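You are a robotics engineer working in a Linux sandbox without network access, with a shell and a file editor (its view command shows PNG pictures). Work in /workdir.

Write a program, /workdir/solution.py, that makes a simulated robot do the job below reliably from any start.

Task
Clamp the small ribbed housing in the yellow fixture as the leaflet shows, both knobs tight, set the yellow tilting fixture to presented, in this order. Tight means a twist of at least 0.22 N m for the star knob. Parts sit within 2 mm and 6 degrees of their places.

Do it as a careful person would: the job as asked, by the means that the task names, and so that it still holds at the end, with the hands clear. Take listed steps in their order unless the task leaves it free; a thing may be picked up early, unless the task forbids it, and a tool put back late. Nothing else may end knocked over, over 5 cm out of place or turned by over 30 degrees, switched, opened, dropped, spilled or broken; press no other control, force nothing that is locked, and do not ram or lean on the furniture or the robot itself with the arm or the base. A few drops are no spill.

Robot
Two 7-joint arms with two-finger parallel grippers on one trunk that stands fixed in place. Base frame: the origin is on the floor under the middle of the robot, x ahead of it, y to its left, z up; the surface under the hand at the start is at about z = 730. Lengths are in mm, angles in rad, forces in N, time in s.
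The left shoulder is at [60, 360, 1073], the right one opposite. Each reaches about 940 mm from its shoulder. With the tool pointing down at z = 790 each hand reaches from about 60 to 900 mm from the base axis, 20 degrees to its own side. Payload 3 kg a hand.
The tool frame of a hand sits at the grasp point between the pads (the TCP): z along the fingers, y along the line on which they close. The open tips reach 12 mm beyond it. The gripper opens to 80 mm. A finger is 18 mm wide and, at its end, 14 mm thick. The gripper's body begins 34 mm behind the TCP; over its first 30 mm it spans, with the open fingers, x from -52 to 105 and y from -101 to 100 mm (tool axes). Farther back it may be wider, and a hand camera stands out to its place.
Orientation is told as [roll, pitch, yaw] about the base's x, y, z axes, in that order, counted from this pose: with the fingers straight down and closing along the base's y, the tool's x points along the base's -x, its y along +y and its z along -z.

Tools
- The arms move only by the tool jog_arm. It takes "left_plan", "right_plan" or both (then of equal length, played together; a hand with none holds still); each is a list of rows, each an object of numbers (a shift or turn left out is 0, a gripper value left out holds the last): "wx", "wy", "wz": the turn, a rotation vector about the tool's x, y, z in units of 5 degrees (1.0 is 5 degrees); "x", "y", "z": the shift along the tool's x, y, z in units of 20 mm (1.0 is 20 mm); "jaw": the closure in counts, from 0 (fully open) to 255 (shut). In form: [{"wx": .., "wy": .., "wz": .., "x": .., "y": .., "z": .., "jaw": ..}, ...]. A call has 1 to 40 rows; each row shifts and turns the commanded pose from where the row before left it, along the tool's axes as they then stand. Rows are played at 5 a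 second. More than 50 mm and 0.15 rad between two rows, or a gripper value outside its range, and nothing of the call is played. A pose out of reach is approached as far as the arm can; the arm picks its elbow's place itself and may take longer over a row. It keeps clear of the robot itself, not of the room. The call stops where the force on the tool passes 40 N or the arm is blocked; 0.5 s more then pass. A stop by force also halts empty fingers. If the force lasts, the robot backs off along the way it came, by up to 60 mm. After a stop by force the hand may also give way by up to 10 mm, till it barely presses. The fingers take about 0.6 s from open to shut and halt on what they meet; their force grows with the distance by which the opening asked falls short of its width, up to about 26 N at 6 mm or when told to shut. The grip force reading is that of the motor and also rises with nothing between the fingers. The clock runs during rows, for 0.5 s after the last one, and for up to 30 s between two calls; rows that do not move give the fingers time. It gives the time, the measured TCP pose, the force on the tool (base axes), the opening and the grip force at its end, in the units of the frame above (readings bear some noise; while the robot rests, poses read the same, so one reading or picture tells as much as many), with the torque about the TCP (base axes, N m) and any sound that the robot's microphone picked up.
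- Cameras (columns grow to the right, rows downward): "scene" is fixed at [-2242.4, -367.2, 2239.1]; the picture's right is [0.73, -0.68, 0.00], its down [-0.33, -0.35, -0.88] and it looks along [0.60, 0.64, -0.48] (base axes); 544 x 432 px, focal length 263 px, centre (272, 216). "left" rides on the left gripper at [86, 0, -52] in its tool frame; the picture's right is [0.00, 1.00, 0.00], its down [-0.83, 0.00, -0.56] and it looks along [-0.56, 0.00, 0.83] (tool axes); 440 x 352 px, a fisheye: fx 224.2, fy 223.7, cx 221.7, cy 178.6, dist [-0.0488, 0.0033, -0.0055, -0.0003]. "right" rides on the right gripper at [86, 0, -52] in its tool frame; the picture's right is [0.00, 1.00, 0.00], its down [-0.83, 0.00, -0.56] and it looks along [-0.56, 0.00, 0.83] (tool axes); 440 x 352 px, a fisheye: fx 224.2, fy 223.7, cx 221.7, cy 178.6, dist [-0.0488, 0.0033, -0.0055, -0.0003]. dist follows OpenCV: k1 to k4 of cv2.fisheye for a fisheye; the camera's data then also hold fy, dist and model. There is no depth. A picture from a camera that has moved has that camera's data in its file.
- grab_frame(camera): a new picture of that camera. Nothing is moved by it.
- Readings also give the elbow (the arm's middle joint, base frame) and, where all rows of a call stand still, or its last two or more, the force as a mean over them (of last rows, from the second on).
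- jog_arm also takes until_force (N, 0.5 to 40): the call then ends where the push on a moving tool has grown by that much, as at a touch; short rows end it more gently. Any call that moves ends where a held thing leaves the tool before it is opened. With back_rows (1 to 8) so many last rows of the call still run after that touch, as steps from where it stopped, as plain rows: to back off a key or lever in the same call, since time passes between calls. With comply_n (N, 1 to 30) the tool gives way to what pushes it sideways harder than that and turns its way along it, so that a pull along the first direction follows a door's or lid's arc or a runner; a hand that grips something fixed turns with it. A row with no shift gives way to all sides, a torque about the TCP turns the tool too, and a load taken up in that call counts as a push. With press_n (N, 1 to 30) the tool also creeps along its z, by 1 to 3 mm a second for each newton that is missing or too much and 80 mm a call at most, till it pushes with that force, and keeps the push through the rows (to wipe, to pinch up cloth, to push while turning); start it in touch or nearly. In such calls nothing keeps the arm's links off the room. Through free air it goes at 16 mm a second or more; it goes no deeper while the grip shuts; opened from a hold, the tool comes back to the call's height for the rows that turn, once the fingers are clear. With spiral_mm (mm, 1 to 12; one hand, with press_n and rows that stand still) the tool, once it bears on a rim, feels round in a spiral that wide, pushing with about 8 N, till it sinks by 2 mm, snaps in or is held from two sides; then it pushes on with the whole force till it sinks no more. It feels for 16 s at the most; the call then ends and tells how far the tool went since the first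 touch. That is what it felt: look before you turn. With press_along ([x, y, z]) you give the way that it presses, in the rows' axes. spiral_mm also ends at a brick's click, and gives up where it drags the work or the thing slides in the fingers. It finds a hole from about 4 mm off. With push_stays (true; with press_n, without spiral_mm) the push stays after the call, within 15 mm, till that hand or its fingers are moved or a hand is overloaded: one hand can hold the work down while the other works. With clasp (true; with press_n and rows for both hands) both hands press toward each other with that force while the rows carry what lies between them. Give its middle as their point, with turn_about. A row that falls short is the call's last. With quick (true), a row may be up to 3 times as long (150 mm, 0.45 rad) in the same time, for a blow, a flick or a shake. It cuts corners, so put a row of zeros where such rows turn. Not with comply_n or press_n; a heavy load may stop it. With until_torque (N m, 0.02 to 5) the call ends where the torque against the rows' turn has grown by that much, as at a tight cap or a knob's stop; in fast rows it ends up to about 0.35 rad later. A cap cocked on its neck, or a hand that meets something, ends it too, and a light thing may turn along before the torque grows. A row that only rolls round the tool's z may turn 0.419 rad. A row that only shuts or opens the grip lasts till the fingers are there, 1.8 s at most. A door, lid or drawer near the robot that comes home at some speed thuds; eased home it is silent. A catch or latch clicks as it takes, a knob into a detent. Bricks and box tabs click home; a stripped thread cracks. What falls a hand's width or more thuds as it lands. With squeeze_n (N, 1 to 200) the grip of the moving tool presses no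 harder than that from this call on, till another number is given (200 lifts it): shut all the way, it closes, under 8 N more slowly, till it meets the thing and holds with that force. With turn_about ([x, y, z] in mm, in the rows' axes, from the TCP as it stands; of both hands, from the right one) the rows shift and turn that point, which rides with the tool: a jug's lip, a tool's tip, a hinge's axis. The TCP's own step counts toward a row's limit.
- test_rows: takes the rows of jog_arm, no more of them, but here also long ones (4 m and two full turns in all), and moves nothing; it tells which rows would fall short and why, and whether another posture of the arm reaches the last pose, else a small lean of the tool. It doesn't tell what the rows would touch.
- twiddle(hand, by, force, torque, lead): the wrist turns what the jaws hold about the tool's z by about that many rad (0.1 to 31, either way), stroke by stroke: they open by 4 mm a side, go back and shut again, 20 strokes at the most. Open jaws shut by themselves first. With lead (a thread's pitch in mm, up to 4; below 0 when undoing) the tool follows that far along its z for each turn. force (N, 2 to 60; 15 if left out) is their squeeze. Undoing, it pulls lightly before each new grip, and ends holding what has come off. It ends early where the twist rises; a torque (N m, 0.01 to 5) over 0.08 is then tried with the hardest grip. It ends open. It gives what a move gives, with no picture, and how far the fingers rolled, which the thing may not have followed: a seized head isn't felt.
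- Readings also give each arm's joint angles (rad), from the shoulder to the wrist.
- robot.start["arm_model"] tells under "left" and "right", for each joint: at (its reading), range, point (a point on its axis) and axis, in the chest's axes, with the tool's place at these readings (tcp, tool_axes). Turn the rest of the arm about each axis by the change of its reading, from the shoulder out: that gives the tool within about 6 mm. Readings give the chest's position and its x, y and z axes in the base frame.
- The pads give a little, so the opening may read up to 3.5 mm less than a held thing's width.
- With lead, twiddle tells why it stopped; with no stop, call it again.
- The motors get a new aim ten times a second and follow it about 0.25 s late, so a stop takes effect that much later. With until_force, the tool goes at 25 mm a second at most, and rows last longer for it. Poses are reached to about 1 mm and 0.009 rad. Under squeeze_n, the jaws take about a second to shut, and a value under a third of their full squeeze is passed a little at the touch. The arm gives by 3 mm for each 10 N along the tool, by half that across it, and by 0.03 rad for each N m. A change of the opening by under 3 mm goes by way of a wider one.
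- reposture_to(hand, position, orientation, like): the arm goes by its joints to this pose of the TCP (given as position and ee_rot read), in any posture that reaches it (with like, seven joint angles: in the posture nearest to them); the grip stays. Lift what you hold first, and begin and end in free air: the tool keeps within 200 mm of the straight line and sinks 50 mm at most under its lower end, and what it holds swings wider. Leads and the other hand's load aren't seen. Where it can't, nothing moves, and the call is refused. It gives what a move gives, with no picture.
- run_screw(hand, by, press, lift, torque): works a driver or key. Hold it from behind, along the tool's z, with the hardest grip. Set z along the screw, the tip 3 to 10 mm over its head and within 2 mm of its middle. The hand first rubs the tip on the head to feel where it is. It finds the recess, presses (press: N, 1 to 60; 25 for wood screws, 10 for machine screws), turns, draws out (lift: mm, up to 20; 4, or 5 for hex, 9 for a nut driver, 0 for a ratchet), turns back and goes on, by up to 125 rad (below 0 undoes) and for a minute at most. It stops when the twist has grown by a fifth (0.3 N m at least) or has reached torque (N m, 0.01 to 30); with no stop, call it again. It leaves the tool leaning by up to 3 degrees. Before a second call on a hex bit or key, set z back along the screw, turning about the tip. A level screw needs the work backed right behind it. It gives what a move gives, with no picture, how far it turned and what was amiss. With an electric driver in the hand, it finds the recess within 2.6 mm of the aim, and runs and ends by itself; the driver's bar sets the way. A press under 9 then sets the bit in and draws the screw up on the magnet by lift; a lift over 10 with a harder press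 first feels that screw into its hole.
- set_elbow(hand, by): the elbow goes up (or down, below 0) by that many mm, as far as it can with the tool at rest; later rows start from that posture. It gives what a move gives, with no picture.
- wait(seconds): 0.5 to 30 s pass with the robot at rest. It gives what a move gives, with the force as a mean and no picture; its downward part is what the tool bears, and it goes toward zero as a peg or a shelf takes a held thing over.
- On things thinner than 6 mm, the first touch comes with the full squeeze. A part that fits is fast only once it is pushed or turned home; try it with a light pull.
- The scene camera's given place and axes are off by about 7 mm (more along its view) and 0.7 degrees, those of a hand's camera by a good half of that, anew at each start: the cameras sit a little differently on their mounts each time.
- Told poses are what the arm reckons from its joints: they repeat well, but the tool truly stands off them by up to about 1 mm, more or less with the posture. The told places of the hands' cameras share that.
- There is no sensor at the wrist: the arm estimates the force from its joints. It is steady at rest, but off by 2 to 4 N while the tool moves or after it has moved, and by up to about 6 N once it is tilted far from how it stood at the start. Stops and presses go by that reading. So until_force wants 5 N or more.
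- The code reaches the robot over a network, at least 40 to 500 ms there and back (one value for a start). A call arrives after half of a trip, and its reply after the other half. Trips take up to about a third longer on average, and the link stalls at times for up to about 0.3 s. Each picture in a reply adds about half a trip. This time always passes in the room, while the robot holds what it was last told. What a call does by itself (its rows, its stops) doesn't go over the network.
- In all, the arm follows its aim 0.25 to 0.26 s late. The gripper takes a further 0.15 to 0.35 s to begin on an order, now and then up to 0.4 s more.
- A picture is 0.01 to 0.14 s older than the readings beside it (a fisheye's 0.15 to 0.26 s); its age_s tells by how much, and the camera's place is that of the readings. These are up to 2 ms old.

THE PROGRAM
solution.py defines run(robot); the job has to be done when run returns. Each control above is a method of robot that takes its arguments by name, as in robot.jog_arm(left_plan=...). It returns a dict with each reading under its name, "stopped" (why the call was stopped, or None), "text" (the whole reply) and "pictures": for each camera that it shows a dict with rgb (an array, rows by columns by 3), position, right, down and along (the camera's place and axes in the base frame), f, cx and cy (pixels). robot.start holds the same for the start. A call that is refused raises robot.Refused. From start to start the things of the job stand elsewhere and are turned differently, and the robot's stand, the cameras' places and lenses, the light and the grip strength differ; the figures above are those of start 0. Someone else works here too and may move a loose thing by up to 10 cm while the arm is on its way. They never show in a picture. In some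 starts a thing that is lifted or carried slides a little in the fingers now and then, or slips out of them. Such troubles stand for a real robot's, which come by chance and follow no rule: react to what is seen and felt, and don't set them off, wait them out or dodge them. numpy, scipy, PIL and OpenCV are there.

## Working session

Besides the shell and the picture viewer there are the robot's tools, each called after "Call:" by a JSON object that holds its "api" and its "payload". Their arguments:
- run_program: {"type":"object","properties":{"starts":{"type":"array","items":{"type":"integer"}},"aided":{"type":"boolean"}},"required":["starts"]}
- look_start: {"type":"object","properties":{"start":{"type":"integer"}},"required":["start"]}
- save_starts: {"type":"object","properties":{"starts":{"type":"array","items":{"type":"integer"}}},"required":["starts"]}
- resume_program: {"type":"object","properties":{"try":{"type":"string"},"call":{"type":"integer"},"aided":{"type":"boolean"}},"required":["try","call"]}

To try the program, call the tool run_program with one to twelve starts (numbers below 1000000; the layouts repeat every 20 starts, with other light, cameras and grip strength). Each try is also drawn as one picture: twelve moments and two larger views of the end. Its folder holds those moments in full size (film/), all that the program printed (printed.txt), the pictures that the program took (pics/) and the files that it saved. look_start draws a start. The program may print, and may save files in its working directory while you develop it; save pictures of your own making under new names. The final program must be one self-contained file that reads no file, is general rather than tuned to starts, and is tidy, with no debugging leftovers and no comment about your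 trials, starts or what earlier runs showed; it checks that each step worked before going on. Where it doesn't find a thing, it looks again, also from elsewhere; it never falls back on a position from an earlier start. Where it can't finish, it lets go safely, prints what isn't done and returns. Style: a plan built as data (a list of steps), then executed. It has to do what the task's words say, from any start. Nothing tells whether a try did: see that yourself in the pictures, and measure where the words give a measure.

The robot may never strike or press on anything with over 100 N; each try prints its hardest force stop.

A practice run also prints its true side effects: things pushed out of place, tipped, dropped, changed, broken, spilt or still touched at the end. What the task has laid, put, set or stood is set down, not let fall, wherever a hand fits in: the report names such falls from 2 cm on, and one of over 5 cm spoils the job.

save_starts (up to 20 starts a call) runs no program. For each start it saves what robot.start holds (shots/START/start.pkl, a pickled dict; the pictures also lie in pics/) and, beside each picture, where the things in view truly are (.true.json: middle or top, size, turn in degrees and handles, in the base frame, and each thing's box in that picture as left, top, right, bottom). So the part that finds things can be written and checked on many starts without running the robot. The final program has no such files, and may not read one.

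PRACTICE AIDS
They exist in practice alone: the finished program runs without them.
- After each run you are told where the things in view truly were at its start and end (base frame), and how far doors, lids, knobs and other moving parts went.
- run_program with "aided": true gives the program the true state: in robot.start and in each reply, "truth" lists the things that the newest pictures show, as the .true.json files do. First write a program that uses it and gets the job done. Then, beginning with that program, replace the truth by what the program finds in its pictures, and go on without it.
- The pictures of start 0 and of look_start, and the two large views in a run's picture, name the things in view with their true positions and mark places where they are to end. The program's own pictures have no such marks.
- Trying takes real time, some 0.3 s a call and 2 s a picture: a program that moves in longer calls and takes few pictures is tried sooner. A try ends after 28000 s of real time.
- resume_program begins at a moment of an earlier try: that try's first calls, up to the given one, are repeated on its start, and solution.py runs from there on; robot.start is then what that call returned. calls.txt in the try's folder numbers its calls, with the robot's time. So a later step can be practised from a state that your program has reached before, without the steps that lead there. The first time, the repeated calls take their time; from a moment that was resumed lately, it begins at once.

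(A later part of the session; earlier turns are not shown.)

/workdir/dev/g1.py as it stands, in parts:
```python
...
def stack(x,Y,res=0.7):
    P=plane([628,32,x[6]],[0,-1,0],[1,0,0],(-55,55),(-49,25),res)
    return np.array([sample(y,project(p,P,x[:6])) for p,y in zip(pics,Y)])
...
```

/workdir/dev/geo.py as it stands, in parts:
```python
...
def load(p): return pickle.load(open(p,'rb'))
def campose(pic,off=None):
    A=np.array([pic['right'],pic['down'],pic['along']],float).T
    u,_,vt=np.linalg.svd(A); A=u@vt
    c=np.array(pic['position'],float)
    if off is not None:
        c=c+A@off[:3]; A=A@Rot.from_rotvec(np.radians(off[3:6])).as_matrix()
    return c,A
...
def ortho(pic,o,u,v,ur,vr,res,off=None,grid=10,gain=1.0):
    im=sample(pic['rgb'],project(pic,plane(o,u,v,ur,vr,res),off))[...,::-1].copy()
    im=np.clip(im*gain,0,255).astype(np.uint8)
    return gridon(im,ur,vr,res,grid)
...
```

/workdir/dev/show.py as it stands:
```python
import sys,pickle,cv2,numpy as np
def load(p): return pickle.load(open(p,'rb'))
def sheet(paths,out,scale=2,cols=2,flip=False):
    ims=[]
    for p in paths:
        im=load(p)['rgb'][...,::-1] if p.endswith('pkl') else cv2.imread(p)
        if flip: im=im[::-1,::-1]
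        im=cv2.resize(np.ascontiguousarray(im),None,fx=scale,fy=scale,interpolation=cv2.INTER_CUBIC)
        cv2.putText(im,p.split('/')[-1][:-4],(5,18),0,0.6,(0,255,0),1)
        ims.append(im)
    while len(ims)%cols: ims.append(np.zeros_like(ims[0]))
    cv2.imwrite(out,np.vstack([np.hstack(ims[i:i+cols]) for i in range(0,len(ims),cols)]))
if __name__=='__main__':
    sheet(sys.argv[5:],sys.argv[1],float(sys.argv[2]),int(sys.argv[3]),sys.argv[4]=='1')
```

View /workdir/dev/grp0.png

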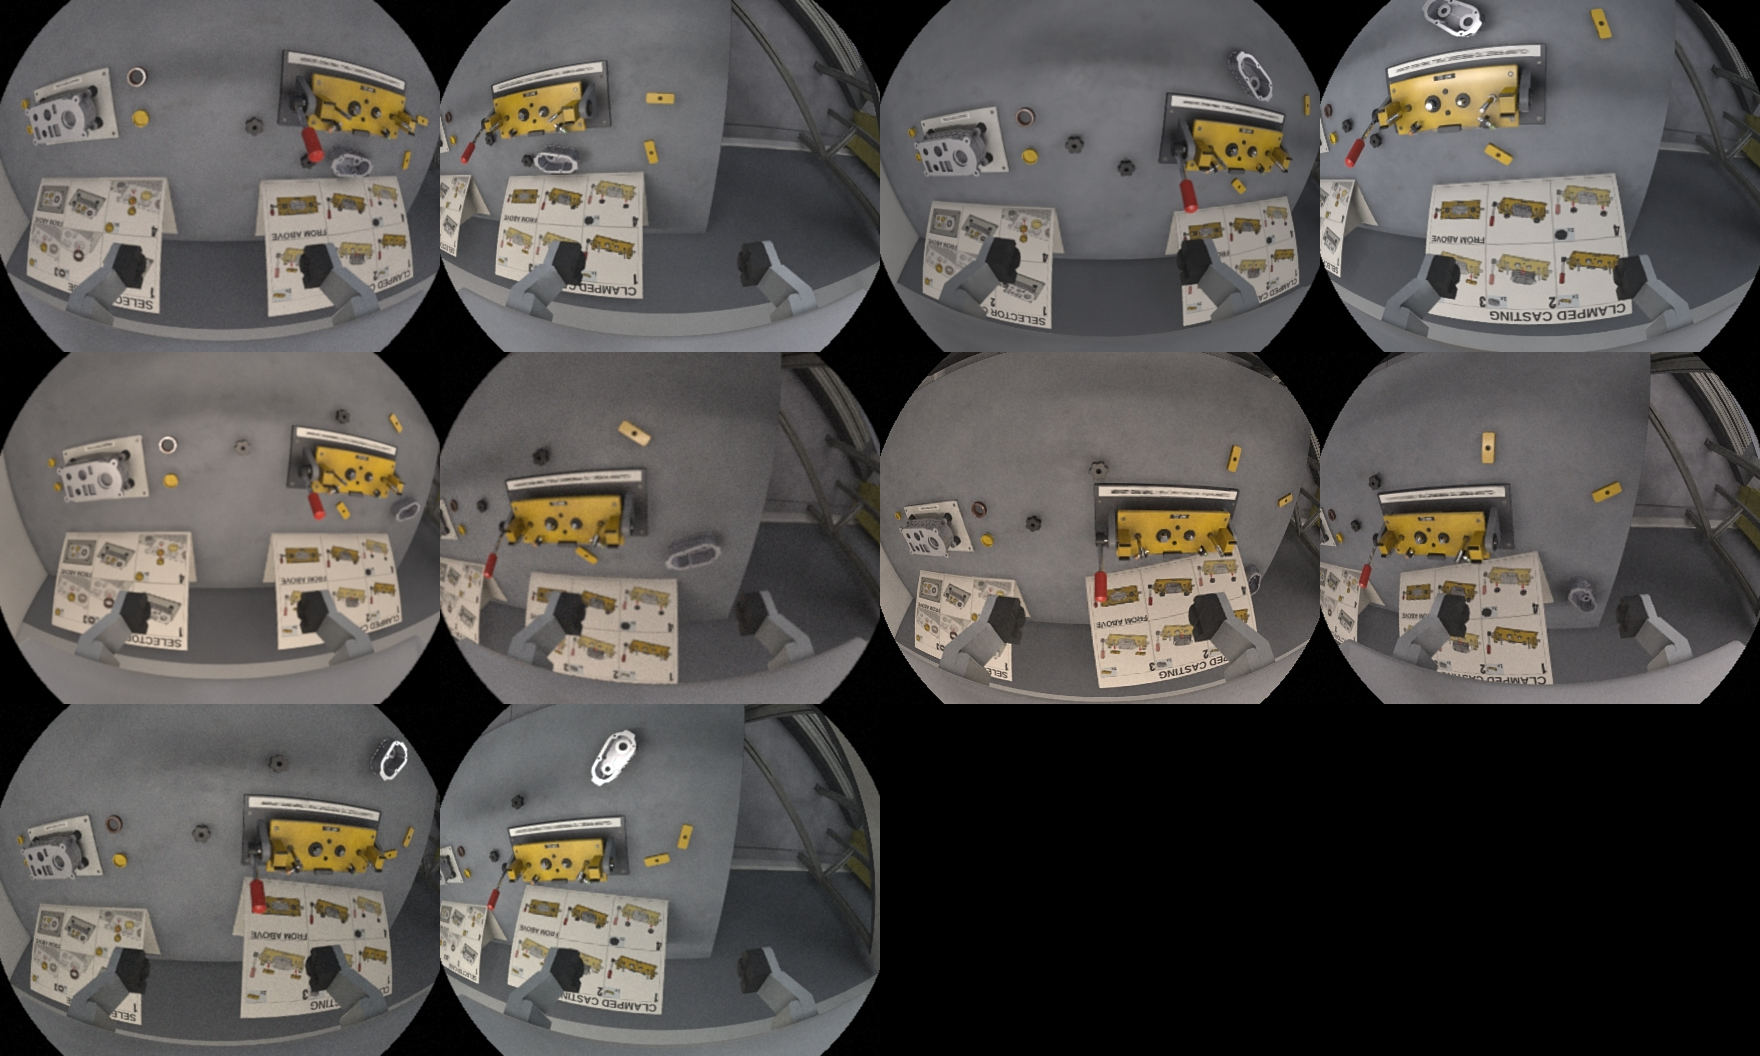

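```bash
cd /workdir/dev; python - <<'E'
from geo import *
import glob
np.set_printoptions(precision=2,suppress=True,linewidth=150)
for d in ('004_start6','010_start17'):
  print(d)
  for f in sorted(glob.glob(f'../runs/{d}/*.pkl'))[:14]:
    p=load(f)
    if 'tcp' not in p: continue
    c,A=campose(p)
    print(f.split('/')[-1],p['R'].T@(c-p['tcp']),Rot.from_matrix(p['R'].T@A).as_rotvec(degrees=True),p['f'],p['cx'],p['cy'])
for s in range(6):
    st=load(f'../shots/{s}/start.pkl')
    for h in ('left','right'):
        p=st['pictures'][h]; print(s,h,p['position']-st[h+'_position'],p['f'],p['fy'],p['cx'],p['cy'],p['dist'])
E
grep -h "move" ../runs/010_start17/printed.txt | head -20 | cut -c1-150; cat e3.py | head -70
```

```text
004_start6
closed.pkl [ 85.25  -0.65 -52.36] [-26.8  -26.85  87.06] 224.2 221.7 178.6
fix0.pkl [ 85.86   0.97 -52.44] [-26.83 -26.76  87.13] 224.2 221.7 178.6
fix1.pkl [ 86.04   0.99 -53.13] [-26.81 -26.65  87.14] 224.2 221.7 178.6
fix2.pkl [ 85.41   0.48 -52.88] [-26.88 -26.75  87.08] 224.2 221.7 178.6
fix3.pkl [ 85.81  -0.7  -52.61] [-26.83 -26.78  87.04] 224.2 221.7 178.6
fix4.pkl [ 87.3    0.72 -52.31] [-26.84 -26.78  87.11] 224.2 221.7 178.6
fix5.pkl [ 88.1    0.47 -52.46] [-26.72 -26.77  87.17] 224.2 221.7 178.6
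fix6.pkl [ 87.53  -0.25 -52.27] [-26.79 -26.81  87.17] 224.2 221.7 178.6
fix7.pkl [ 86.98  -0.7  -52.55] [-26.77 -26.78  87.13] 224.2 221.7 178.6
fix8.pkl [ 87.71   0.29 -51.95] [-26.77 -26.81  87.17] 224.2 221.7 178.6
grip0.pkl [ 86.05  -0.48 -52.88] [-26.87 -26.81  87.09] 224.2 221.7 178.6
grip1.pkl [ 85.99  -0.48 -52.79] [-26.87 -26.8   87.09] 224.2 221.7 178.6
grip2.pkl [ 86.05  -0.48 -52.88] [-26.87 -26.8   87.09] 224.2 221.7 178.6
hou0.pkl [ 87.47  -0.36 -52.48] [-26.72 -26.77  87.11] 224.2 221.7 178.6
010_start17
h_done.pkl [ 87.     0.35 -52.6 ] [-26.82 -26.89  87.08] 224.2 221.7 178.6
h_down.pkl [ 87.6    0.55 -52.4 ] [-26.82 -26.83  87.09] 224.2 221.7 178.6
h_lift.pkl [ 87.1    0.64 -52.48] [-26.73 -26.88  87.05] 224.2 221.7 178.6
h_over.pkl [ 87.7    0.26 -52.5 ] [-26.74 -26.94  87.06] 224.2 221.7 178.6
k_down.pkl [ 86.55  -0.56 -52.5 ] [-26.82 -26.71  87.05] 224.2 221.7 178.6
k_lift.pkl [ 86.7   -0.47 -52.77] [-26.78 -26.79  87.08] 224.2 221.7 178.6
k_over.pkl [ 87.14  -0.16 -52.37] [-26.68 -26.63  87.08] 224.2 221.7 178.6
k_pre.pkl [ 86.9   -0.28 -52.65] [-26.8  -26.61  87.15] 224.2 221.7 178.6
s_done0.pkl [ 87.3    0.59 -52.2 ] [-26.8  -26.96  87.05] 224.2 221.7 178.6
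s_over0.pkl [ 87.41   0.38 -52.05] [-26.77 -26.99  87.06] 224.2 221.7 178.6
tmp.pkl [ 87.     0.12 -52.57] [-26.85 -26.79  87.29] 224.2 221.7 178.6
0 left [-87.5   0.7  52.5] 224.2 223.7 221.7 178.6 [-0.05  0.   -0.01 -0.  ]
0 right [-86.2   0.3  53. ] 224.2 223.7 221.7 178.6 [-0.05  0.   -0.01 -0.  ]
1 left [-85.8   1.2  52.6] 224.2 223.7 221.7 178.6 [-0.05  0.   -0.01 -0.  ]
1 right [-86.1  -0.5  52.6] 224.2 223.7 221.7 178.6 [-0.05  0.   -0.01 -0.  ]
2 left [-87.1  -1.3  52.4] 224.2 223.7 221.7 178.6 [-0.05  0.   -0.01 -0.  ]
2 right [-86.9   0.6  52.7] 224.2 223.7 221.7 178.6 [-0.05  0.   -0.01 -0.  ]
3 left [-85.3  -1.4  52.5] 224.2 223.7 221.7 178.6 [-0.05  0.   -0.01 -0.  ]
3 right [-87.1  -0.1  53.1] 224.2 223.7 221.7 178.6 [-0.05  0.   -0.01 -0.  ]
4 left [-84.8   0.1  52.7] 224.2 223.7 221.7 178.6 [-0.05  0.   -0.01 -0.  ]
4 right [-86.7  -0.3  53. ] 224.2 223.7 221.7 178.6 [-0.05  0.   -0.01 -0.  ]
5 left [-87.5   0.7  52.4] 224.2 223.7 221.7 178.6 [-0.05  0.   -0.01 -0.  ]
5 right [-86.    0.3  52.7] 224.2 223.7 221.7 178.6 [-0.05  0.   -0.01 -0.  ]
right move [ 450. -300. 1050.] err [-0.3  0.4  0.3] 0.0036 F [0.8, 0.1, 0.3] w 80.1 t 1.7
left move [391. 287. 850.] err [-0.3 -0.5  0.3] 0.0027 F [2.1, 0.2, -0.4] w 80.1 t 4.1
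left move [391. 287. 830.] err [ 0.1 -0.4  0.9] 0.0043 F [0.8, -0.4, 0.3] w 80.1 t 5.5
left move [391. 287. 766.] err [-0.7  0.   0.2] 0.0025 F [0.4, 0.5, -0.8] w 80.1 t 7.0
left move [391. 287. 920.] err [ 0.  -0.1  0.3] 0.0039 F [1.5, 0.8, -3.3] w 54.1 t 11.3
left move [578.3  82.3 920. ] err [-0.1  0.   0.5] 0.002 F [-0.8, 0.5, -2.1] w 54.1 t 14.1
left move [578.3  82.3 850. ] err [ 0.  -0.5  0.4] 0.0018 F [1.5, -0.8, -1.7] w 54.1 t 15.7
left move [578.3  82.3 820. ] err [-0.4  0.1  6.1] 0.0027 F [0.4, 0.5, -1.8] w 54.1 t 19.0
left move [578.3  82.3 920. ] err [ 0.2  0.5 -0.3] 0.0027 F [0.5, -0.6, -0.7] w 80.1 t 22.6
left move [610. 400. 920.] err [ 0.8  0.6 -0.6] 0.0028 F [0.2, -0.6, 0.6] w 49.9 t 25.3
left move [610. 400. 790.] err [ 0.5  0.5 -0.2] 0.0045 F [0.6, 1.2, -1.0] w 49.9 t 28.0
left move [610. 400. 744.] err [ 1.2 -0.1 -0.1] 0.0034 F [1.0, 0.3, 1.0] w 49.9 t 29.5
left move [610. 400. 900.] err [ 0.7  0.2 -0.7] 0.004 F [2.0, 1.3, -4.3] w 21.3 t 33.1
left move [578.3 162.3 900. ] err [0.5 0.1 0. ] 0.007 F [-0.3, 1.4, -1.4] w 21.3 t 35.2
left move [578.3 162.3 878. ] err [ 0.4 -0.3 -0.3] 0.0072 F [0.6, -0.1, -0.9] w 21.3 t 36.4
left move [578.3 162.3 842. ] err [ 0.  -0.7  5.8] 0.0048 F [0.4, -0.5, 0.4] w 21.3 t 40.0
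left move [578.3 162.3 920. ] err [ 0.4  0.9 -0.4] 0.0071 F [1.2, 0.4, -0.3] w 39.3 t 43.0
left move [ 500.  450. 1100.] err [ 0.1  1.5 -0.5] 0.0035 F [-0.8, 0.2, -0.8] w 39.3 t 46.6
right move [ 579. -160.  980.] err [0.2 0.7 0.6] 0.0086 F [0.3, -0.5, 0.4] w 60.1 t 49.8
right move [ 579. -136.  980.] err [-0.1 -0.3  0.8] 0.0054 F [0.1, -1.1, 0.2] w 60.1 t 51.1
def run(robot):
    b=Bot(robot)
    b.move('right',[400,-400,1100],rotd())
    F=np.array([628,32,800.])
    i=9
    b.move('left',[550,100,1050],rotd(0,0,0),jaw=0)
    for yaw,pitch,dist,dx,dy in ((0,30,300,0,0),(0,30,200,0,90),(0,30,220,0,-90),(0,30,200,-70,0),(0,20,200,60,0),(0,0,300,0,60),(0,0,160,-30,0),(0,-30,200,0,0),(0,-30,200,0,80),(0,-30,200,0,-80)):
        b.look('left',F+[dx,dy,0],dist,rotd(0,pitch,yaw)); b.upd(robot.wait(seconds=0.5)); b.snap('left',f'fix{i}'); i+=1
    b.move('left',[500,350,1100],rotd(0,0,0))
    b.move('right',[560,-330,1000],rotd(0,0,90))
    b.look('right',[640,-121,860],210,rotd(0,-45,90)); b.upd(robot.wait(seconds=0.5)); b.snap('right','lev0')
    b.move('right',[560,-330,1000],rotd(0,0,0))
    b.look('right',[640,-121,860],200,rotd(0,-40,0)); b.upd(robot.wait(seconds=0.5)); b.snap('right','lev1')
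```

```bash
cd /workdir/dev; python - <<'E'
from geo import *
import glob,os
np.set_printoptions(precision=2,suppress=True,linewidth=150)
for d in ('004_start6','005_start6','010_start17'):
  print(d)
  for f in sorted(glob.glob(f'../runs/{d}/*.pkl'),key=os.path.getmtime):
    p=load(f)
    if 'tcp' not in p: continue
    c,A=campose(p)
    print(f.split('/')[-1][:-4].ljust(8),np.round(p['tcp']),int(np.degrees(np.arctan2(-p['R'][0,1],p['R'][1,1]))),c-p['tcp']-p['R']@[86.3,0,-52.5])
E
```

```text
004_start6
grip0    [ 480.  -39. 1093.] 90 [ 0.48 -0.17  0.42]
grip1    [ 480.  -39. 1093.] 90 [ 0.48 -0.07  0.42]
grip2    [ 480.  -39. 1093.] 90 [ 0.48 -0.17  0.42]
closed   [ 480.  170. 1000.] 90 [ 0.65  1.06 -0.14]
fix0     [602.  31. 914.] 0 [ 0.44  0.97 -0.06]
fix1     [662.  32. 901.] 0 [0.54 0.99 0.41]
fix2     [630.  35. 917.] 45 [0.34 1.01 0.14]
fix3     [628.  29. 935.] 89 [ 0.71  0.5  -0.02]
fix4     [631.  30. 916.] -44 [-0.22  1.23  0.08]
fix5     [628.  34. 936.] -89 [0.46 1.75 0.42]
fix6     [625.  30. 916.] -134 [0.7  1.06 0.1 ]
fix7     [625.  32. 916.] 179 [0.65 0.7  0.22]
fix8     [628. -10. 909.] -90 [0.29 1.47 0.33]
hou0     [479. 314. 849.] -112 [ 0.11  1.22 -0.03]
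hou1     [460. 266. 819.] -113 [ 0.48  1.47 -0.12]
hou2     [467. 307. 848.] -22 [ 0.29  1.57 -0.03]
hou3     [514. 288. 819.] -22 [0.07 1.34 0.28]
hou4     [473. 295. 848.] 66 [ 0.54  1.14 -0.16]
hou5     [492. 342. 820.] 67 [0.14 1.05 0.26]
hou6     [444. 230. 845.] 66 [ 0.88  1.37 -0.37]
str0     [670. 286. 807.] -28 [0.08 1.56 0.14]
str1     [705. 266. 774.] -28 [-0.03  1.23  0.38]
str2     [668. 286. 807.] 60 [ 0.18  1.08 -0.23]
kno0     [452. -93. 809.] 0 [ 0.31 -0.45  0.45]
kno1     [486. -92. 784.] 0 [-0.06 -0.45  0.35]
kno2     [402. -93. 813.] 0 [ 0.49 -0.5   0.32]
005_start6
fix9     [ 654.   32. 1011.] 0 [-0.06  1.3   0.21]
fix10    [661. 122. 912.] 0 [-0.05  1.2  -0.14]
fix11    [660. -10. 926.] 0 [0.05 1.   0.16]
fix12    [591.  32. 912.] 0 [-0.15  1.08  0.06]
fix13    [702.  32. 915.] 0 [0.19 0.95 0.13]
fix14    [546.  91. 996.] 0 [0.5 1.3 0.2]
fix15    [594.  33. 881.] 0 [0.3 1.4 0.1]
fix16    [548.  32. 884.] 0 [0.48 1.2  0.02]
fix17    [548. 112. 885.] 0 [0.58 1.2  0.12]
fix18    [549. -48. 885.] 0 [0.6  1.   0.23]
lev0     [ 639. -229.  924.] 89 [ 0.27 -0.39  0.36]
lev1     [ 545. -121.  930.] 0 [ 0.56 -0.36  0.44]
010_start17
h_lift   [391. 287. 920.] -62 [ 0.21  1.   -0.03]
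h_over   [578.  82. 850.] -89 [0.26 1.4  0.  ]
h_down   [578.  82. 826.] -89 [ 0.55  1.3  -0.1 ]
h_done   [578.  83. 920.] -89 [0.35 0.7  0.1 ]
s_over0  [579. 162. 878.] -90 [ 0.39  1.11 -0.44]
s_done0  [579. 163. 920.] -89 [ 0.58  1.   -0.3 ]
tmp      [ 579. -159.  981.] 89 [-0.13 -0.7   0.07]
k_pre    [ 578. -136.  801.] 89 [ 0.27 -0.6   0.15]
k_lift   [ 579. -136.  980.] 89 [ 0.46 -0.4   0.27]
k_over   [578. 163. 889.] 60 [-0.28 -0.81 -0.13]
k_down   [578. 162. 874.] 60 [ 0.37 -0.5   0.  ]
```

```bash
cd /workdir/dev; R=../runs/010_start17; python show.py a.png 1.4 3 0 $R/h_over.pkl $R/h_done.pkl $R/s_over0.pkl $R/s_done0.pkl $R/k_pre.pkl $R/k_over.pkl
```

```text
(no output)
```

View /workdir/dev/a.png

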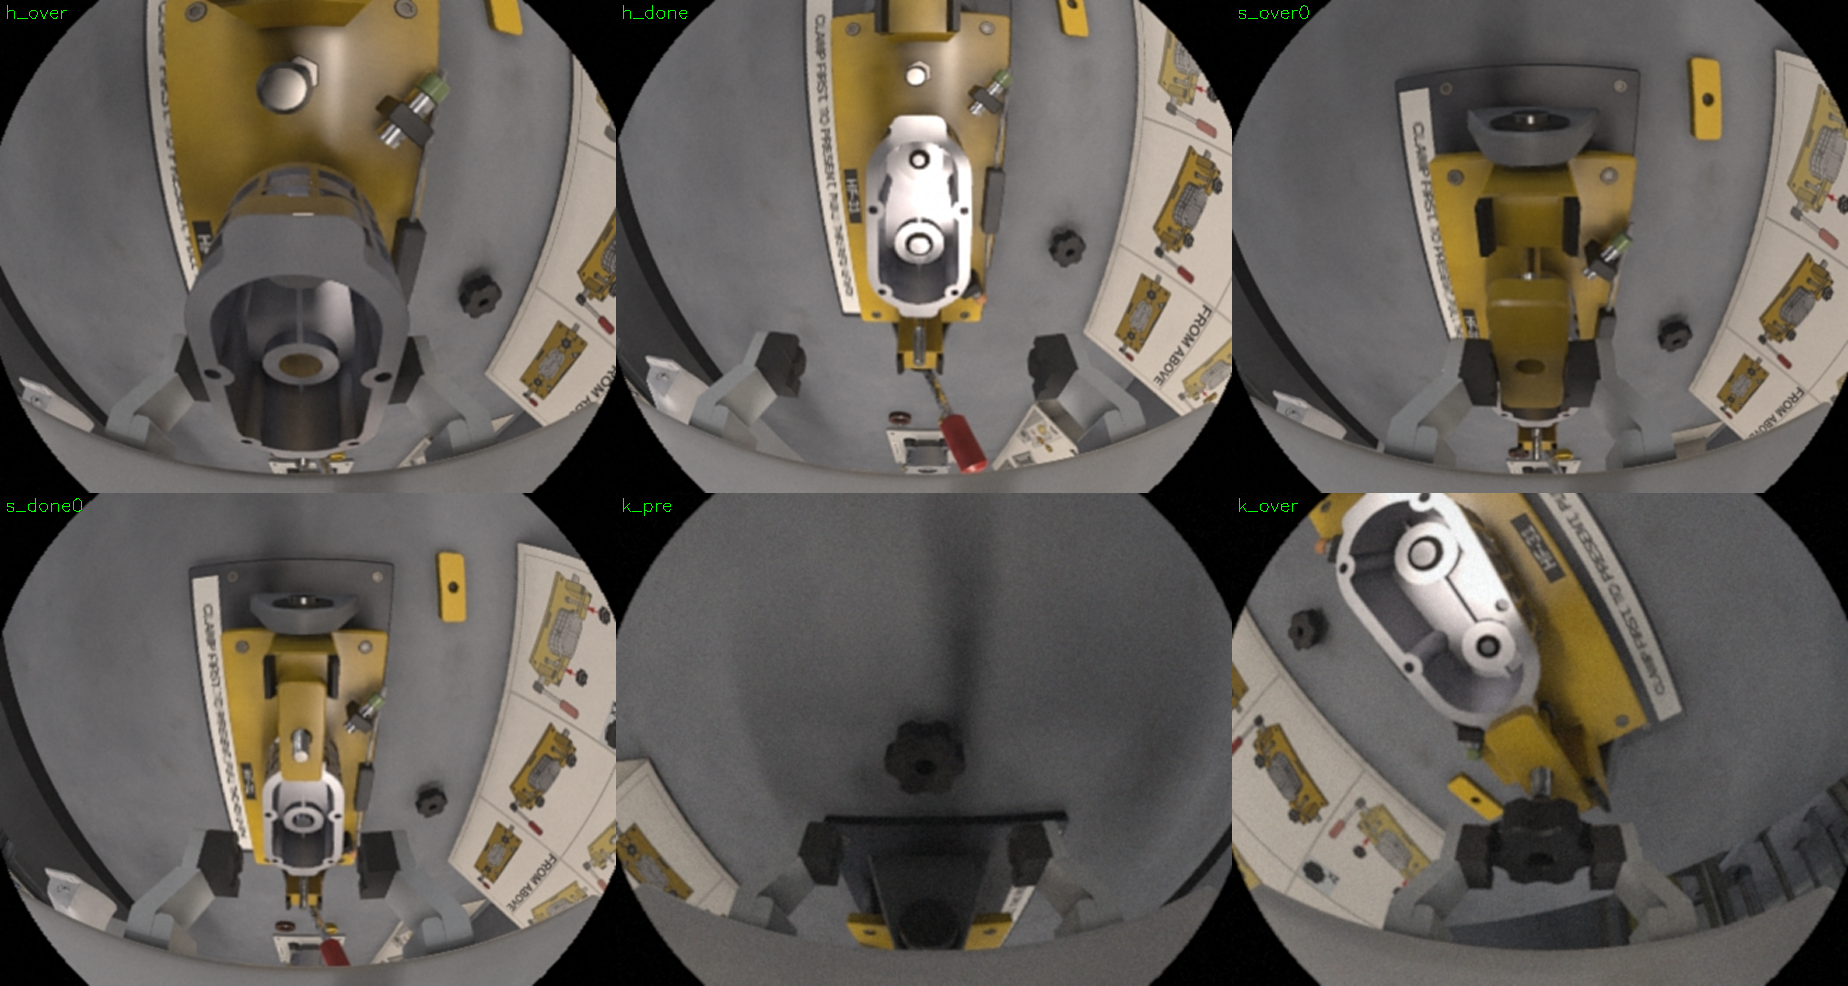

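```bash
cd /workdir/dev; python - <<'E'
from geo import *
off=np.load('off6L.npy')
F=np.array([628.3,32.3,0])
ims=[]
for f,z in (('../runs/005_start6/fix9.pkl',739),('../runs/005_start6/fix14.pkl',739)):
    p=load(f)
    ims.append(ortho(p,F+[0,0,z],[0,-1,0],[1,0,0],(-200,200),(-110,90),0.3,off,20,1.6))
cv2.imwrite('a.png',np.vstack(ims))
E
```

```text
(no output)
```

View /workdir/dev/a.png

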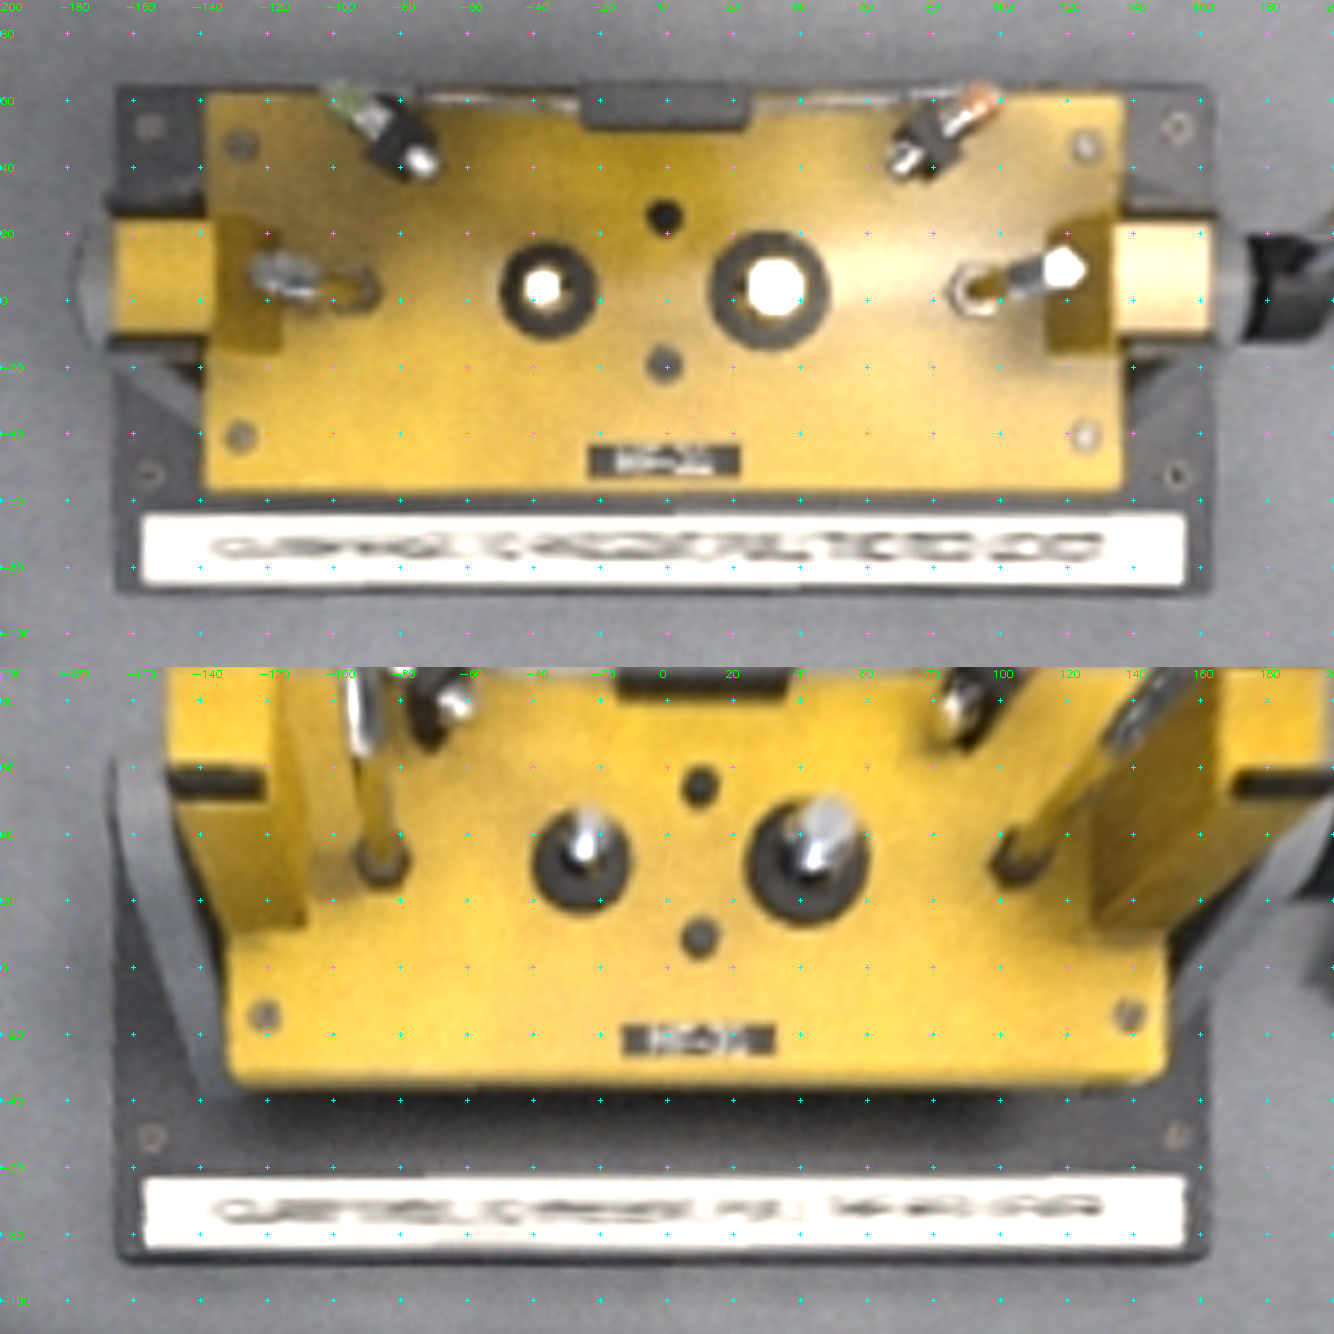

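```bash
mkdir -p /workdir/dev/src; cd /workdir/dev/src
cat > 10_base.py <<'E'
"""Clamp the ribbed housing in the yellow tilting fixture, then tilt it to "presented".

The job is the list PLAN at the end of this file. Lengths are in mm and angles in
degrees; a pose is a 4x4 matrix in the base frame unless it is said otherwise.
"""
import itertools
import math
from collections import namedtuple

import cv2
import numpy as np
from scipy.spatial.transform import Rotation

TABLE = 730.0
UP = np.array([0.0, 0.0, 1.0])


class Trouble(Exception):
    """Something did not go as planned; the text says what."""


# ---------------------------------------------------------------- geometry

def frame(at=(0, 0, 0), turn=(0, 0, 0)):
    """A pose from a position and a rotation vector."""
    pose = np.eye(4)
    pose[:3, :3] = Rotation.from_rotvec(np.asarray(turn, float), degrees=True).as_matrix()
    pose[:3, 3] = at
    return pose


def flat(x, y, z, yaw=0.0):
    return frame((x, y, z), (0, 0, yaw))


def nudge(six):
    return frame(six[:3], six[3:6])


def inverse(pose):
    return np.linalg.inv(pose)


def apply(pose, points):
    return np.asarray(points, float) @ pose[:3, :3].T + pose[:3, 3]


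def shifted(pose, by):
    return frame(by) @ pose


def raised(pose, height):
    return shifted(pose, height * UP)


def turn_of(pose):
    return Rotation.from_matrix(pose[:3, :3]).as_rotvec(degrees=True)


def yaw_of(pose):
    return math.degrees(math.atan2(pose[1, 0] - pose[0, 1], pose[0, 0] + pose[1, 1]))


def lean_of(pose):
    return math.degrees(math.acos(np.clip(pose[2, 2], -1, 1)))


def apart(a, b):
    """The distance and the angle between two poses."""
    step = inverse(a) @ b
    return np.linalg.norm(step[:3, 3]), np.linalg.norm(turn_of(step))


def wrapped(angle, period=360.0):
    return (angle + period / 2) % period - period / 2


def unit(vectors):
    vectors = np.asarray(vectors, float)
    return vectors / np.maximum(np.linalg.norm(vectors, axis=-1, keepdims=True), 1e-9)


class Box:
    """A solid box, given by its extents in a frame; its upright edges may be rounded."""

    def __init__(self, x, y, z, corner=0.0, pose=np.eye(4)):
        self.extents, self.corner, self.pose = (x, y, z), corner, pose
        low, high = np.sort(np.array([x, y, z], float)).T
        self.half = (high - low) / 2
        self.middle = pose @ frame((low + high) / 2)
        self.into = inverse(self.middle)

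    def at(self, pose):
        return Box(*self.extents, self.corner, pose @ self.pose)

    def distance(self, points):
        out = np.abs(apply(self.into, points)) - self.half
        x, y = out[..., 0] + self.corner, out[..., 1] + self.corner
        side = np.hypot(np.maximum(x, 0), np.maximum(y, 0)) + np.minimum(np.maximum(x, y), 0)
        side, top = side - self.corner, out[..., 2]
        return (np.hypot(np.maximum(side, 0), np.maximum(top, 0))
                + np.minimum(np.maximum(side, top), 0))

    def hides(self, eye, points, grown=0.0):
        """Which points the box hides from the eye."""
        start = apply(self.into, eye)
        ray = apply(self.into, points) - start + 1e-9
        half = self.half + grown
        a, b = (-half - start) / ray, (half - start) / ray
        enter, leave = np.minimum(a, b).max(-1), np.maximum(a, b).min(-1)
        return (enter < leave) & (enter < 1) & (leave > 0)

    def balls(self, radius):
        """Rows (x, y, z, radius) of balls that fill the box."""
        radius = min(radius, self.half.min())
        axes = [np.linspace(-room, room, 1 + math.ceil(room / (0.7 * radius)))
                for room in self.half - radius]
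        centres = apply(self.middle, list(itertools.product(*axes)))
        return np.c_[centres, np.full(len(centres), radius)]


def post(x, y, radius, z):
    return Box((x - radius, x + radius), (y - radius, y + radius), z, radius)


def placed(boxes, pose):
    return [box.at(pose) for box in boxes]


def circle(x, y, radius):
    """A closed outline, counter-clockwise; reversed, an outline stands for a hole."""
    angle = np.linspace(0, 2 * np.pi, 48, endpoint=False)
    return np.c_[x + radius * np.cos(angle), y + radius * np.sin(angle)]


def oblong(x, y, corner=0.01):
    ring = circle(0, 0, corner)
    quarters = [np.roll(ring, -12 * i, 0)[:13] for i in range(4)]
    xs, ys = (x[1] - corner, x[0] + corner), (y[1] - corner, y[0] + corner)
    centres = [(xs[0], ys[0]), (xs[1], ys[0]), (xs[1], ys[1]), (xs[0], ys[1])]
    return np.vstack([quarter + centre for quarter, centre in zip(quarters, centres)])


def mirrored(upper):
    """A closed outline from its half with y > 0, listed from +x to -x."""
    upper = np.asarray(upper, float)
    return np.vstack([upper, upper[::-1] * [1, -1]])


class Edges:
    """Points on the rims of a model, with what is needed to find them in a picture.

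    `cap` and `wall` are the normals of the two faces that meet in a rim. `tint` is the colour
    that the inside of an outline has more of than its outside; zero stands for any change.
    """

    def __init__(self, table):
        self.table = table
        self.points, self.along, self.cap, self.wall, self.tint = np.split(table, 5, axis=1)

    def __add__(self, other):
        return Edges(np.vstack([self.table, other.table]))

    def __getitem__(self, which):
        return Edges(self.table[which])

    def __len__(self):
        return len(self.table)


def rim(outline, z, cap=1, tint=(0, 0, 0), printed=False, spacing=2.0):
    """Edges along an outline: the top (cap 1) or bottom (cap -1) of a wall, or a printed line."""
    ring = np.vstack([outline, outline[:1]])
    run = np.r_[0, np.cumsum(np.linalg.norm(np.diff(ring, axis=0), axis=1))]
    count = max(12, round(run[-1] / spacing))
    where = (np.arange(count) + 0.5) * run[-1] / count

    def at(lengths):
        xy = [np.interp(lengths % run[-1], run, column) for column in ring.T]
        return np.c_[xy[0], xy[1], np.full(count, z)]

    along = unit(at(where + 0.6) - at(where - 0.6))
    wall = np.cross(along, UP) * (not printed)
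    return Edges(np.c_[at(where), along, np.tile(cap * UP, (count, 1)), wall,
                       np.tile(tint, (count, 1))])


def prism(outline, bottom, top, **look):
    return rim(outline, top, 1, **look) + rim(outline, bottom, -1, **look)


E
cat > 30_view.py <<'E'
# ---------------------------------------------------------------- pictures

class View:
    """One picture of a hand's fisheye camera."""

    def __init__(self, picture, arm, width):
        self.arm, self.width = arm, width
        self.focal = np.array([picture["f"], picture["fy"]], float)
        self.centre = np.array([picture["cx"], picture["cy"]], float) - 0.5
        self.distortion = np.r_[np.asarray(picture["dist"], float)[::-1], 1.0]
        axes = np.array([picture["right"], picture["down"], picture["along"]], float).T
        self.told = frame(picture["position"], Rotation.from_matrix(axes).as_rotvec(degrees=True))
        self.tool = self.told @ inverse(CAMERA)
        self.hand = placed(palm() + fingers(width), self.tool)
        rgb = cv2.GaussianBlur(np.asarray(picture["rgb"], np.float32), (0, 0), 0.7)
        self.size = np.array(rgb.shape[1::-1])
        table_grey = np.median(rgb[40:200:4, 90:350:4].reshape(-1, 3), axis=0)
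        self.rgb = rgb / max(table_grey.mean(), 20.0)

    @property
    def camera(self):
        return self.told @ self.arm.mount

    def pixels(self, local):
        """Where points given in the camera's axes appear."""
        off_axis = np.hypot(local[..., 0], local[..., 1]) + 1e-9
        angle = np.minimum(np.arctan2(off_axis, local[..., 2]), 1.3)
        bent = angle * np.polyval(self.distortion, angle ** 2)
        return local[..., :2] * (bent / off_axis)[..., None] * self.focal + self.centre

    def project(self, points):
        return self.pixels(apply(inverse(self.camera), points))

    def shows(self, points, blockers=(), border=4):
        """Which points are in the picture and hidden by neither the hand nor a blocker."""
        pixels = self.project(points)
        seen = np.all((pixels > border) & (pixels < self.size - 1 - border), axis=-1)
        seen &= np.linalg.norm(pixels - self.centre, axis=-1) < IMAGE_CIRCLE - border
        eye = self.camera[:3, 3]
        for box in itertools.chain(self.hand, blockers):
            seen[seen] = ~box.hides(eye, points[seen])
        return seen

    def colours(self, pixels):
        pixels = pixels.astype(np.float32)
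        return cv2.remap(self.rgb, pixels[..., 0], pixels[..., 1], cv2.INTER_LINEAR,
                         borderMode=cv2.BORDER_REPLICATE)

    def facing(self, edges, pose, blockers=()):
        """Those edges of a model at a pose that this picture can show."""
        toward = unit(apply(inverse(pose), self.camera[:3, 3]) - edges.points)
        cap, wall = (np.sum(normal * toward, axis=1) > 0 for normal in (edges.cap, edges.wall))
        edges = edges[np.where(edges.tint.any(axis=1), cap ^ wall, cap | wall)]
        return edges[self.shows(apply(pose, edges.points), blockers)]

    def trace(self, edges, to_camera):
        """The edges' pixels and their unit normals in the picture, which point inward."""
        here = self.pixels(apply(to_camera, edges.points))
        along = unit(self.pixels(apply(to_camera, edges.points + 0.3 * edges.along)) - here)
        return here, along[:, ::-1] * [1, -1]

    def contrast(self, edges, here, inward, offsets):
        """How sharply the colour changes across each edge, at these offsets from it."""
        line = here[:, None] + offsets[:, None] * inward[:, None]
        across, along = 0.75 * inward[:, None], inward[:, None, ::-1] * [1, -1]
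        ahead, behind = (sum(self.colours(line + sign * across + k * along) for k in (-1, 0, 1)) / 3
                         for sign in (1, -1))
        change = (ahead - behind) / np.sqrt((ahead + behind).mean(-1, keepdims=True) / 2 + 0.05)
        tinted = np.maximum(np.sum(change * edges.tint[:, None], axis=-1), 0)
        plain = np.sqrt(np.mean(change ** 2, axis=-1))
        return np.where(edges.tint.any(axis=1)[:, None], tinted, plain)

    def find(self, edges, to_camera, reach):
        """For each edge the nearby pixel that matches best, its normal, and a weight."""
        here, inward = self.trace(edges, to_camera)
        offsets = np.arange(-reach - 0.5, reach + 0.6, 0.5)
        strength = self.contrast(edges, here, inward, offsets)
        before, at, after = strength[:, :-2], strength[:, 1:-1], strength[:, 2:]
        merit = np.where((at > before) & (at >= after), at / (at + 4 * FAINT), 0)
        merit = merit * np.exp(-(offsets[1:-1] / reach) ** 2)
        best = np.arange(len(edges)), merit.argmax(axis=1)
        bend = np.maximum(2 * at[best] - before[best] - after[best], 1e-9)
        offset = offsets[1:-1][best[1]] + np.clip((after - before)[best] / bend / 4, -0.3, 0.3)
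        weight = (merit[best] > 0) * at[best] ** 2 / (at[best] ** 2 + FAINT ** 2)
        return here + offset[:, None] * inward, inward, weight


Fit = namedtuple("Fit", "values support count")


def fit_edges(sights, to_camera, spread, reaches=(6, 4, 3, 2, 2), start=None):
    """Adjust parameters till a model's edges lie on those in the pictures.

    `sights` pairs views with the edges that they show; `to_camera(values, view)` gives the
    model's pose in a view's camera; `spread` tells how far each value may be from zero.
    The result's support is the share of the edges that were found where they belong.
    """
    spread = np.asarray(spread, float)
    values = np.zeros(len(spread)) if start is None else np.array(start, float)
    sights = [(view, edges) for view, edges in sights if len(edges)]
    if not sights:
        return Fit(values, 0.0, 0)
    for reach in reaches:
        found = [view.find(edges, to_camera(values, view), reach) for view, edges in sights]
        target, inward, weight = (np.concatenate(column) for column in zip(*found))

        def misses(trial):
            pixels = [view.pixels(apply(to_camera(trial, view), edges.points))
                      for view, edges in sights]
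            return np.sum((np.concatenate(pixels) - target) * inward, axis=1)

        miss = misses(values)
        slope = np.stack([(misses(values + step) - miss) / 0.02
                          for step in 0.02 * np.eye(len(values))], axis=1)
        change = np.zeros(len(values))
        for _ in range(6):
            trust = weight / (1 + ((miss + slope @ change) / (0.25 * reach)) ** 2) ** 2
            change = -np.linalg.solve(slope.T * trust @ slope + np.diag(spread ** -2.0),
                                      slope.T * trust @ miss + values / spread ** 2)
        values = values + change
    support = np.mean(weight * np.exp(-(misses(values) / 0.8) ** 2))
    return Fit(values, support, len(weight))


E
cat > 20_models.py <<'E'
# ---------------------------------------------------------------- the hand

POINTING_DOWN = frame(turn=(0, 180, 0))
CAMERA = frame((86.3, 0, -52.5), (0, -34.25, 0)) @ frame(turn=(0, 0, 90))
IMAGE_CIRCLE = 222.0
FAINT = 0.035
FULLY_OPEN = 80.0


def fingers(width):
    """The two fingers in the tool's frame."""
    inner = width / 2
    return [box for side in (1, -1) for box in (
        Box((-9, 9), (side * inner, side * (inner + 14)), (-6, 12)),
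        Box((-10, 10), (side * (inner + 3), side * (inner + 22)), (-20, -6)),
        Box((-11, 11), (side * (inner + 3), side * (inner + 27)), (-36, -20)))]


def palm():
    return [Box((-22, 22), (-102, 102), (-66, -34)), Box((-32, 32), (-102, 102), (-100, -64))]


def hand_balls(width):
    """Balls that fill the hand and the wrist; the fingers' come first."""
    block = Box((-52, -20), (-16, 16), (-77, -43))
    camera = [Box((72, 110), (-17, 17), (-82, -36)), Box((20, 90), (-12, 12), (-100, -60))]
    wrist = [(0, 0, -140, 52), (-45, 45, -130, 32), (0, 0, -207, 66)]
    return np.vstack([box.balls(7) for box in fingers(width)]
                     + [box.balls(16) for box in palm() + [block] + camera] + [wrist])


# ---------------------------------------------------------------- the fixture
# Its frame lies on the table under the middle of the tilting axis; y runs along that axis.

YELLOW = np.array([0.6, 0.4, -1.0])
WHITE = np.array([1.0, 1.0, 1.0]) / 3
PLATE_TOP, PAD_TOP, PIN_TOP, HEEL_TOP, STUD_TOP = 57.5, 60.0, 75.0, 104.0, 128.0
STUD_Y = 80.0
LEVER = frame((0, -153, 68))
LEVER_REST, LEVER_TRAVEL, LEVER_GRIP = 20.0, 40.0, 106.0


def lever(angle):
    """The lever's frame, z along its rod, when the plate is tilted by this angle."""
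    return LEVER @ frame(turn=(0, LEVER_REST - angle, 0))


def both_sides(make):
    return [box for side in (1, -1) for box in make(side)]


PLATE = Box((-52, 52), (-118, 118), (47, PLATE_TOP))
ON_PLATE = [post(0, 30, 5.5, (PAD_TOP, PIN_TOP)), post(0, -27, 8.5, (PAD_TOP, PIN_TOP)),
            Box((41, 55), (-23, 23), (PLATE_TOP, 72))] + both_sides(lambda side: [
                post(0, side * STUD_Y, 4.5, (PLATE_TOP, STUD_TOP)),
                Box((-18, 18), (side * 98, side * 119), (PLATE_TOP, 112)),
                Box((26, 56), (side * 52, side * 86), (PLATE_TOP, 78))])
STAND = [Box((-89, 65), (-166, 166), (0, 9)), Box((-16, 16), (-166, -133), (52, 84))] + both_sides(
    lambda side: [Box((-46, 46), (side * 119, side * 135), (9, 45)),
                  Box((-28, 28), (side * 119, side * 135), (45, 91))])
LEVER_PARTS = [post(0, 0, 6, (0, 72)), post(0, 0, 11, (71, 122))]


def fixture_edges():
    bare = dict(tint=-YELLOW, spacing=2.0)
    edges = prism(oblong((-52, 52), (-118, 118)), 47.5, PLATE_TOP, tint=YELLOW, spacing=3.0)
    for x, y, radius in ((0, 30, 13), (0, -27, 16), (19, 0, 5), (-19, 0, 5)):
        edges += prism(circle(x, y, radius), PLATE_TOP, PAD_TOP, **bare)
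    for x, y in itertools.product((38, -38), (109, -109)):
        edges += rim(circle(x, y, 4.5), PLATE_TOP, printed=True, **bare)
    edges += rim(oblong((-48, -39), (-20, 20)), PLATE_TOP, printed=True, **bare)
    return edges + rim(oblong((-85, -64), (-156, 156)), 9, printed=True, tint=WHITE, spacing=5.0)


FIXTURE_EDGES = fixture_edges()


E
cd ..; cat > mods.py <<'E'
import glob,pickle,sys,types,os
HERE=os.path.dirname(os.path.abspath(__file__))
def source(): return ''.join(open(f).read() for f in sorted(glob.glob(HERE+'/src/*.py')))
def inject(g):
    for f in sorted(glob.glob(HERE+'/src/*.py')): exec(compile(open(f).read(),f,'exec'),g)
def load(p): return pickle.load(open(p,'rb'))
E
cat > t1.py <<'E'
from mods import *
inject(globals())
import time
np.set_printoptions(precision=2,suppress=True,linewidth=150)
print(CAMERA)
arm=types.SimpleNamespace(mount=np.eye(4))
pics=[load(f'../runs/004_start6/fix{i}.pkl') for i in range(9)]+[load(f'../runs/005_start6/fix{i}.pkl') for i in range(9,19)]
views=[View(p,arm,p['width']) for p in pics]
F=flat(629,30,730)
def blockers(F): return placed([Box((-51,51),(-117,117),(48.5,56.5))]+ON_PLATE+STAND[1:]+placed(LEVER_PARTS,lever(0)),F)
def cal(views):
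    s=[(v,v.facing(FIXTURE_EDGES,F,blockers(F))) for v in views]
    return fit_edges(s,lambda q,v: inverse(v.told@nudge(q))@F@flat(*q[6:]),[4,4,4,.5,.5,.5,8,8,1,2],(9,7,5,3,2,2)),s
t=time.time(); r,s=cal(views); print(r,time.time()-t)
for sub in ([0,3,5],[2,4,9],[3,5],[9,14,3],[9,5]): print(sub,cal([views[i] for i in sub])[0])
arm.mount=nudge(r.values); F=F@flat(*r.values[6:])
def draw(v,e,T,sc=2):
    im=cv2.resize(np.clip(v.rgb[...,::-1]*110,0,255).astype(np.uint8),None,fx=sc,fy=sc,interpolation=cv2.INTER_CUBIC)
    for u in v.project(apply(T,e.points)): cv2.circle(im,tuple(np.round(((u+.5)*sc-.5)*8).astype(int)),6,(0,0,255),-1,cv2.LINE_AA,3)
    for b in v.hand:
        for c in itertools.product((-1,1),repeat=2):
            for ax in range(3):
                P=np.insert(np.tile(c,(30,1)).astype(float),ax,np.linspace(-1,1,30),axis=1)*b.half
                cv2.polylines(im,[np.round((v.project(apply(b.middle,P))+.5)*sc).astype(np.int32)],False,(0,200,0),1)
    cv2.circle(im,tuple((v.centre*sc).astype(int)),int(IMAGE_CIRCLE*sc),(255,0,0),1)
    return im
cv2.imwrite('a.png',np.hstack([draw(*s[i],F) for i in (2,15)]))
E
python t1.py
```

```text
[[  0.    -0.83  -0.56  86.3 ]
 [  1.     0.     0.     0.  ]
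 [  0.    -0.56   0.83 -52.5 ]
 [  0.     0.     0.     1.  ]]
Fit(values=array([-1.8 ,  3.07,  0.8 ,  0.28,  0.05,  0.23, -0.58,  3.14,  0.36, -0.09]), support=np.float64(0.5736668951601575), count=8972) 0.49033594131469727
[0, 3, 5] Fit(values=array([-1.33,  1.42,  0.89, -0.  , -0.03,  0.02, -0.3 ,  2.66,  0.4 ,  0.07]), support=np.float64(0.6155734058764503), count=1449)
[2, 4, 9] Fit(values=array([-0.6 ,  4.91, -0.89,  0.43, -0.22,  0.25, -0.42,  2.79,  1.68, -0.22]), support=np.float64(0.6827626115440002), count=1515)
[3, 5] Fit(values=array([-1.39,  3.64,  1.71,  0.34, -0.01,  0.03, -0.3 ,  2.52,  0.03,  0.06]), support=np.float64(0.6464078720685063), count=1008)
[9, 14, 3] Fit(values=array([ 1.7 ,  3.46,  0.25,  0.34, -0.53,  0.34, -1.19,  1.98,  1.24, -0.39]), support=np.float64(0.6615564329369313), count=1467)
[9, 5] Fit(values=array([-3.61,  3.9 ,  1.44,  0.44,  0.24,  0.2 , -1.36,  2.76,  0.07, -0.01]), support=np.float64(0.6960992902539932), count=1018)
```

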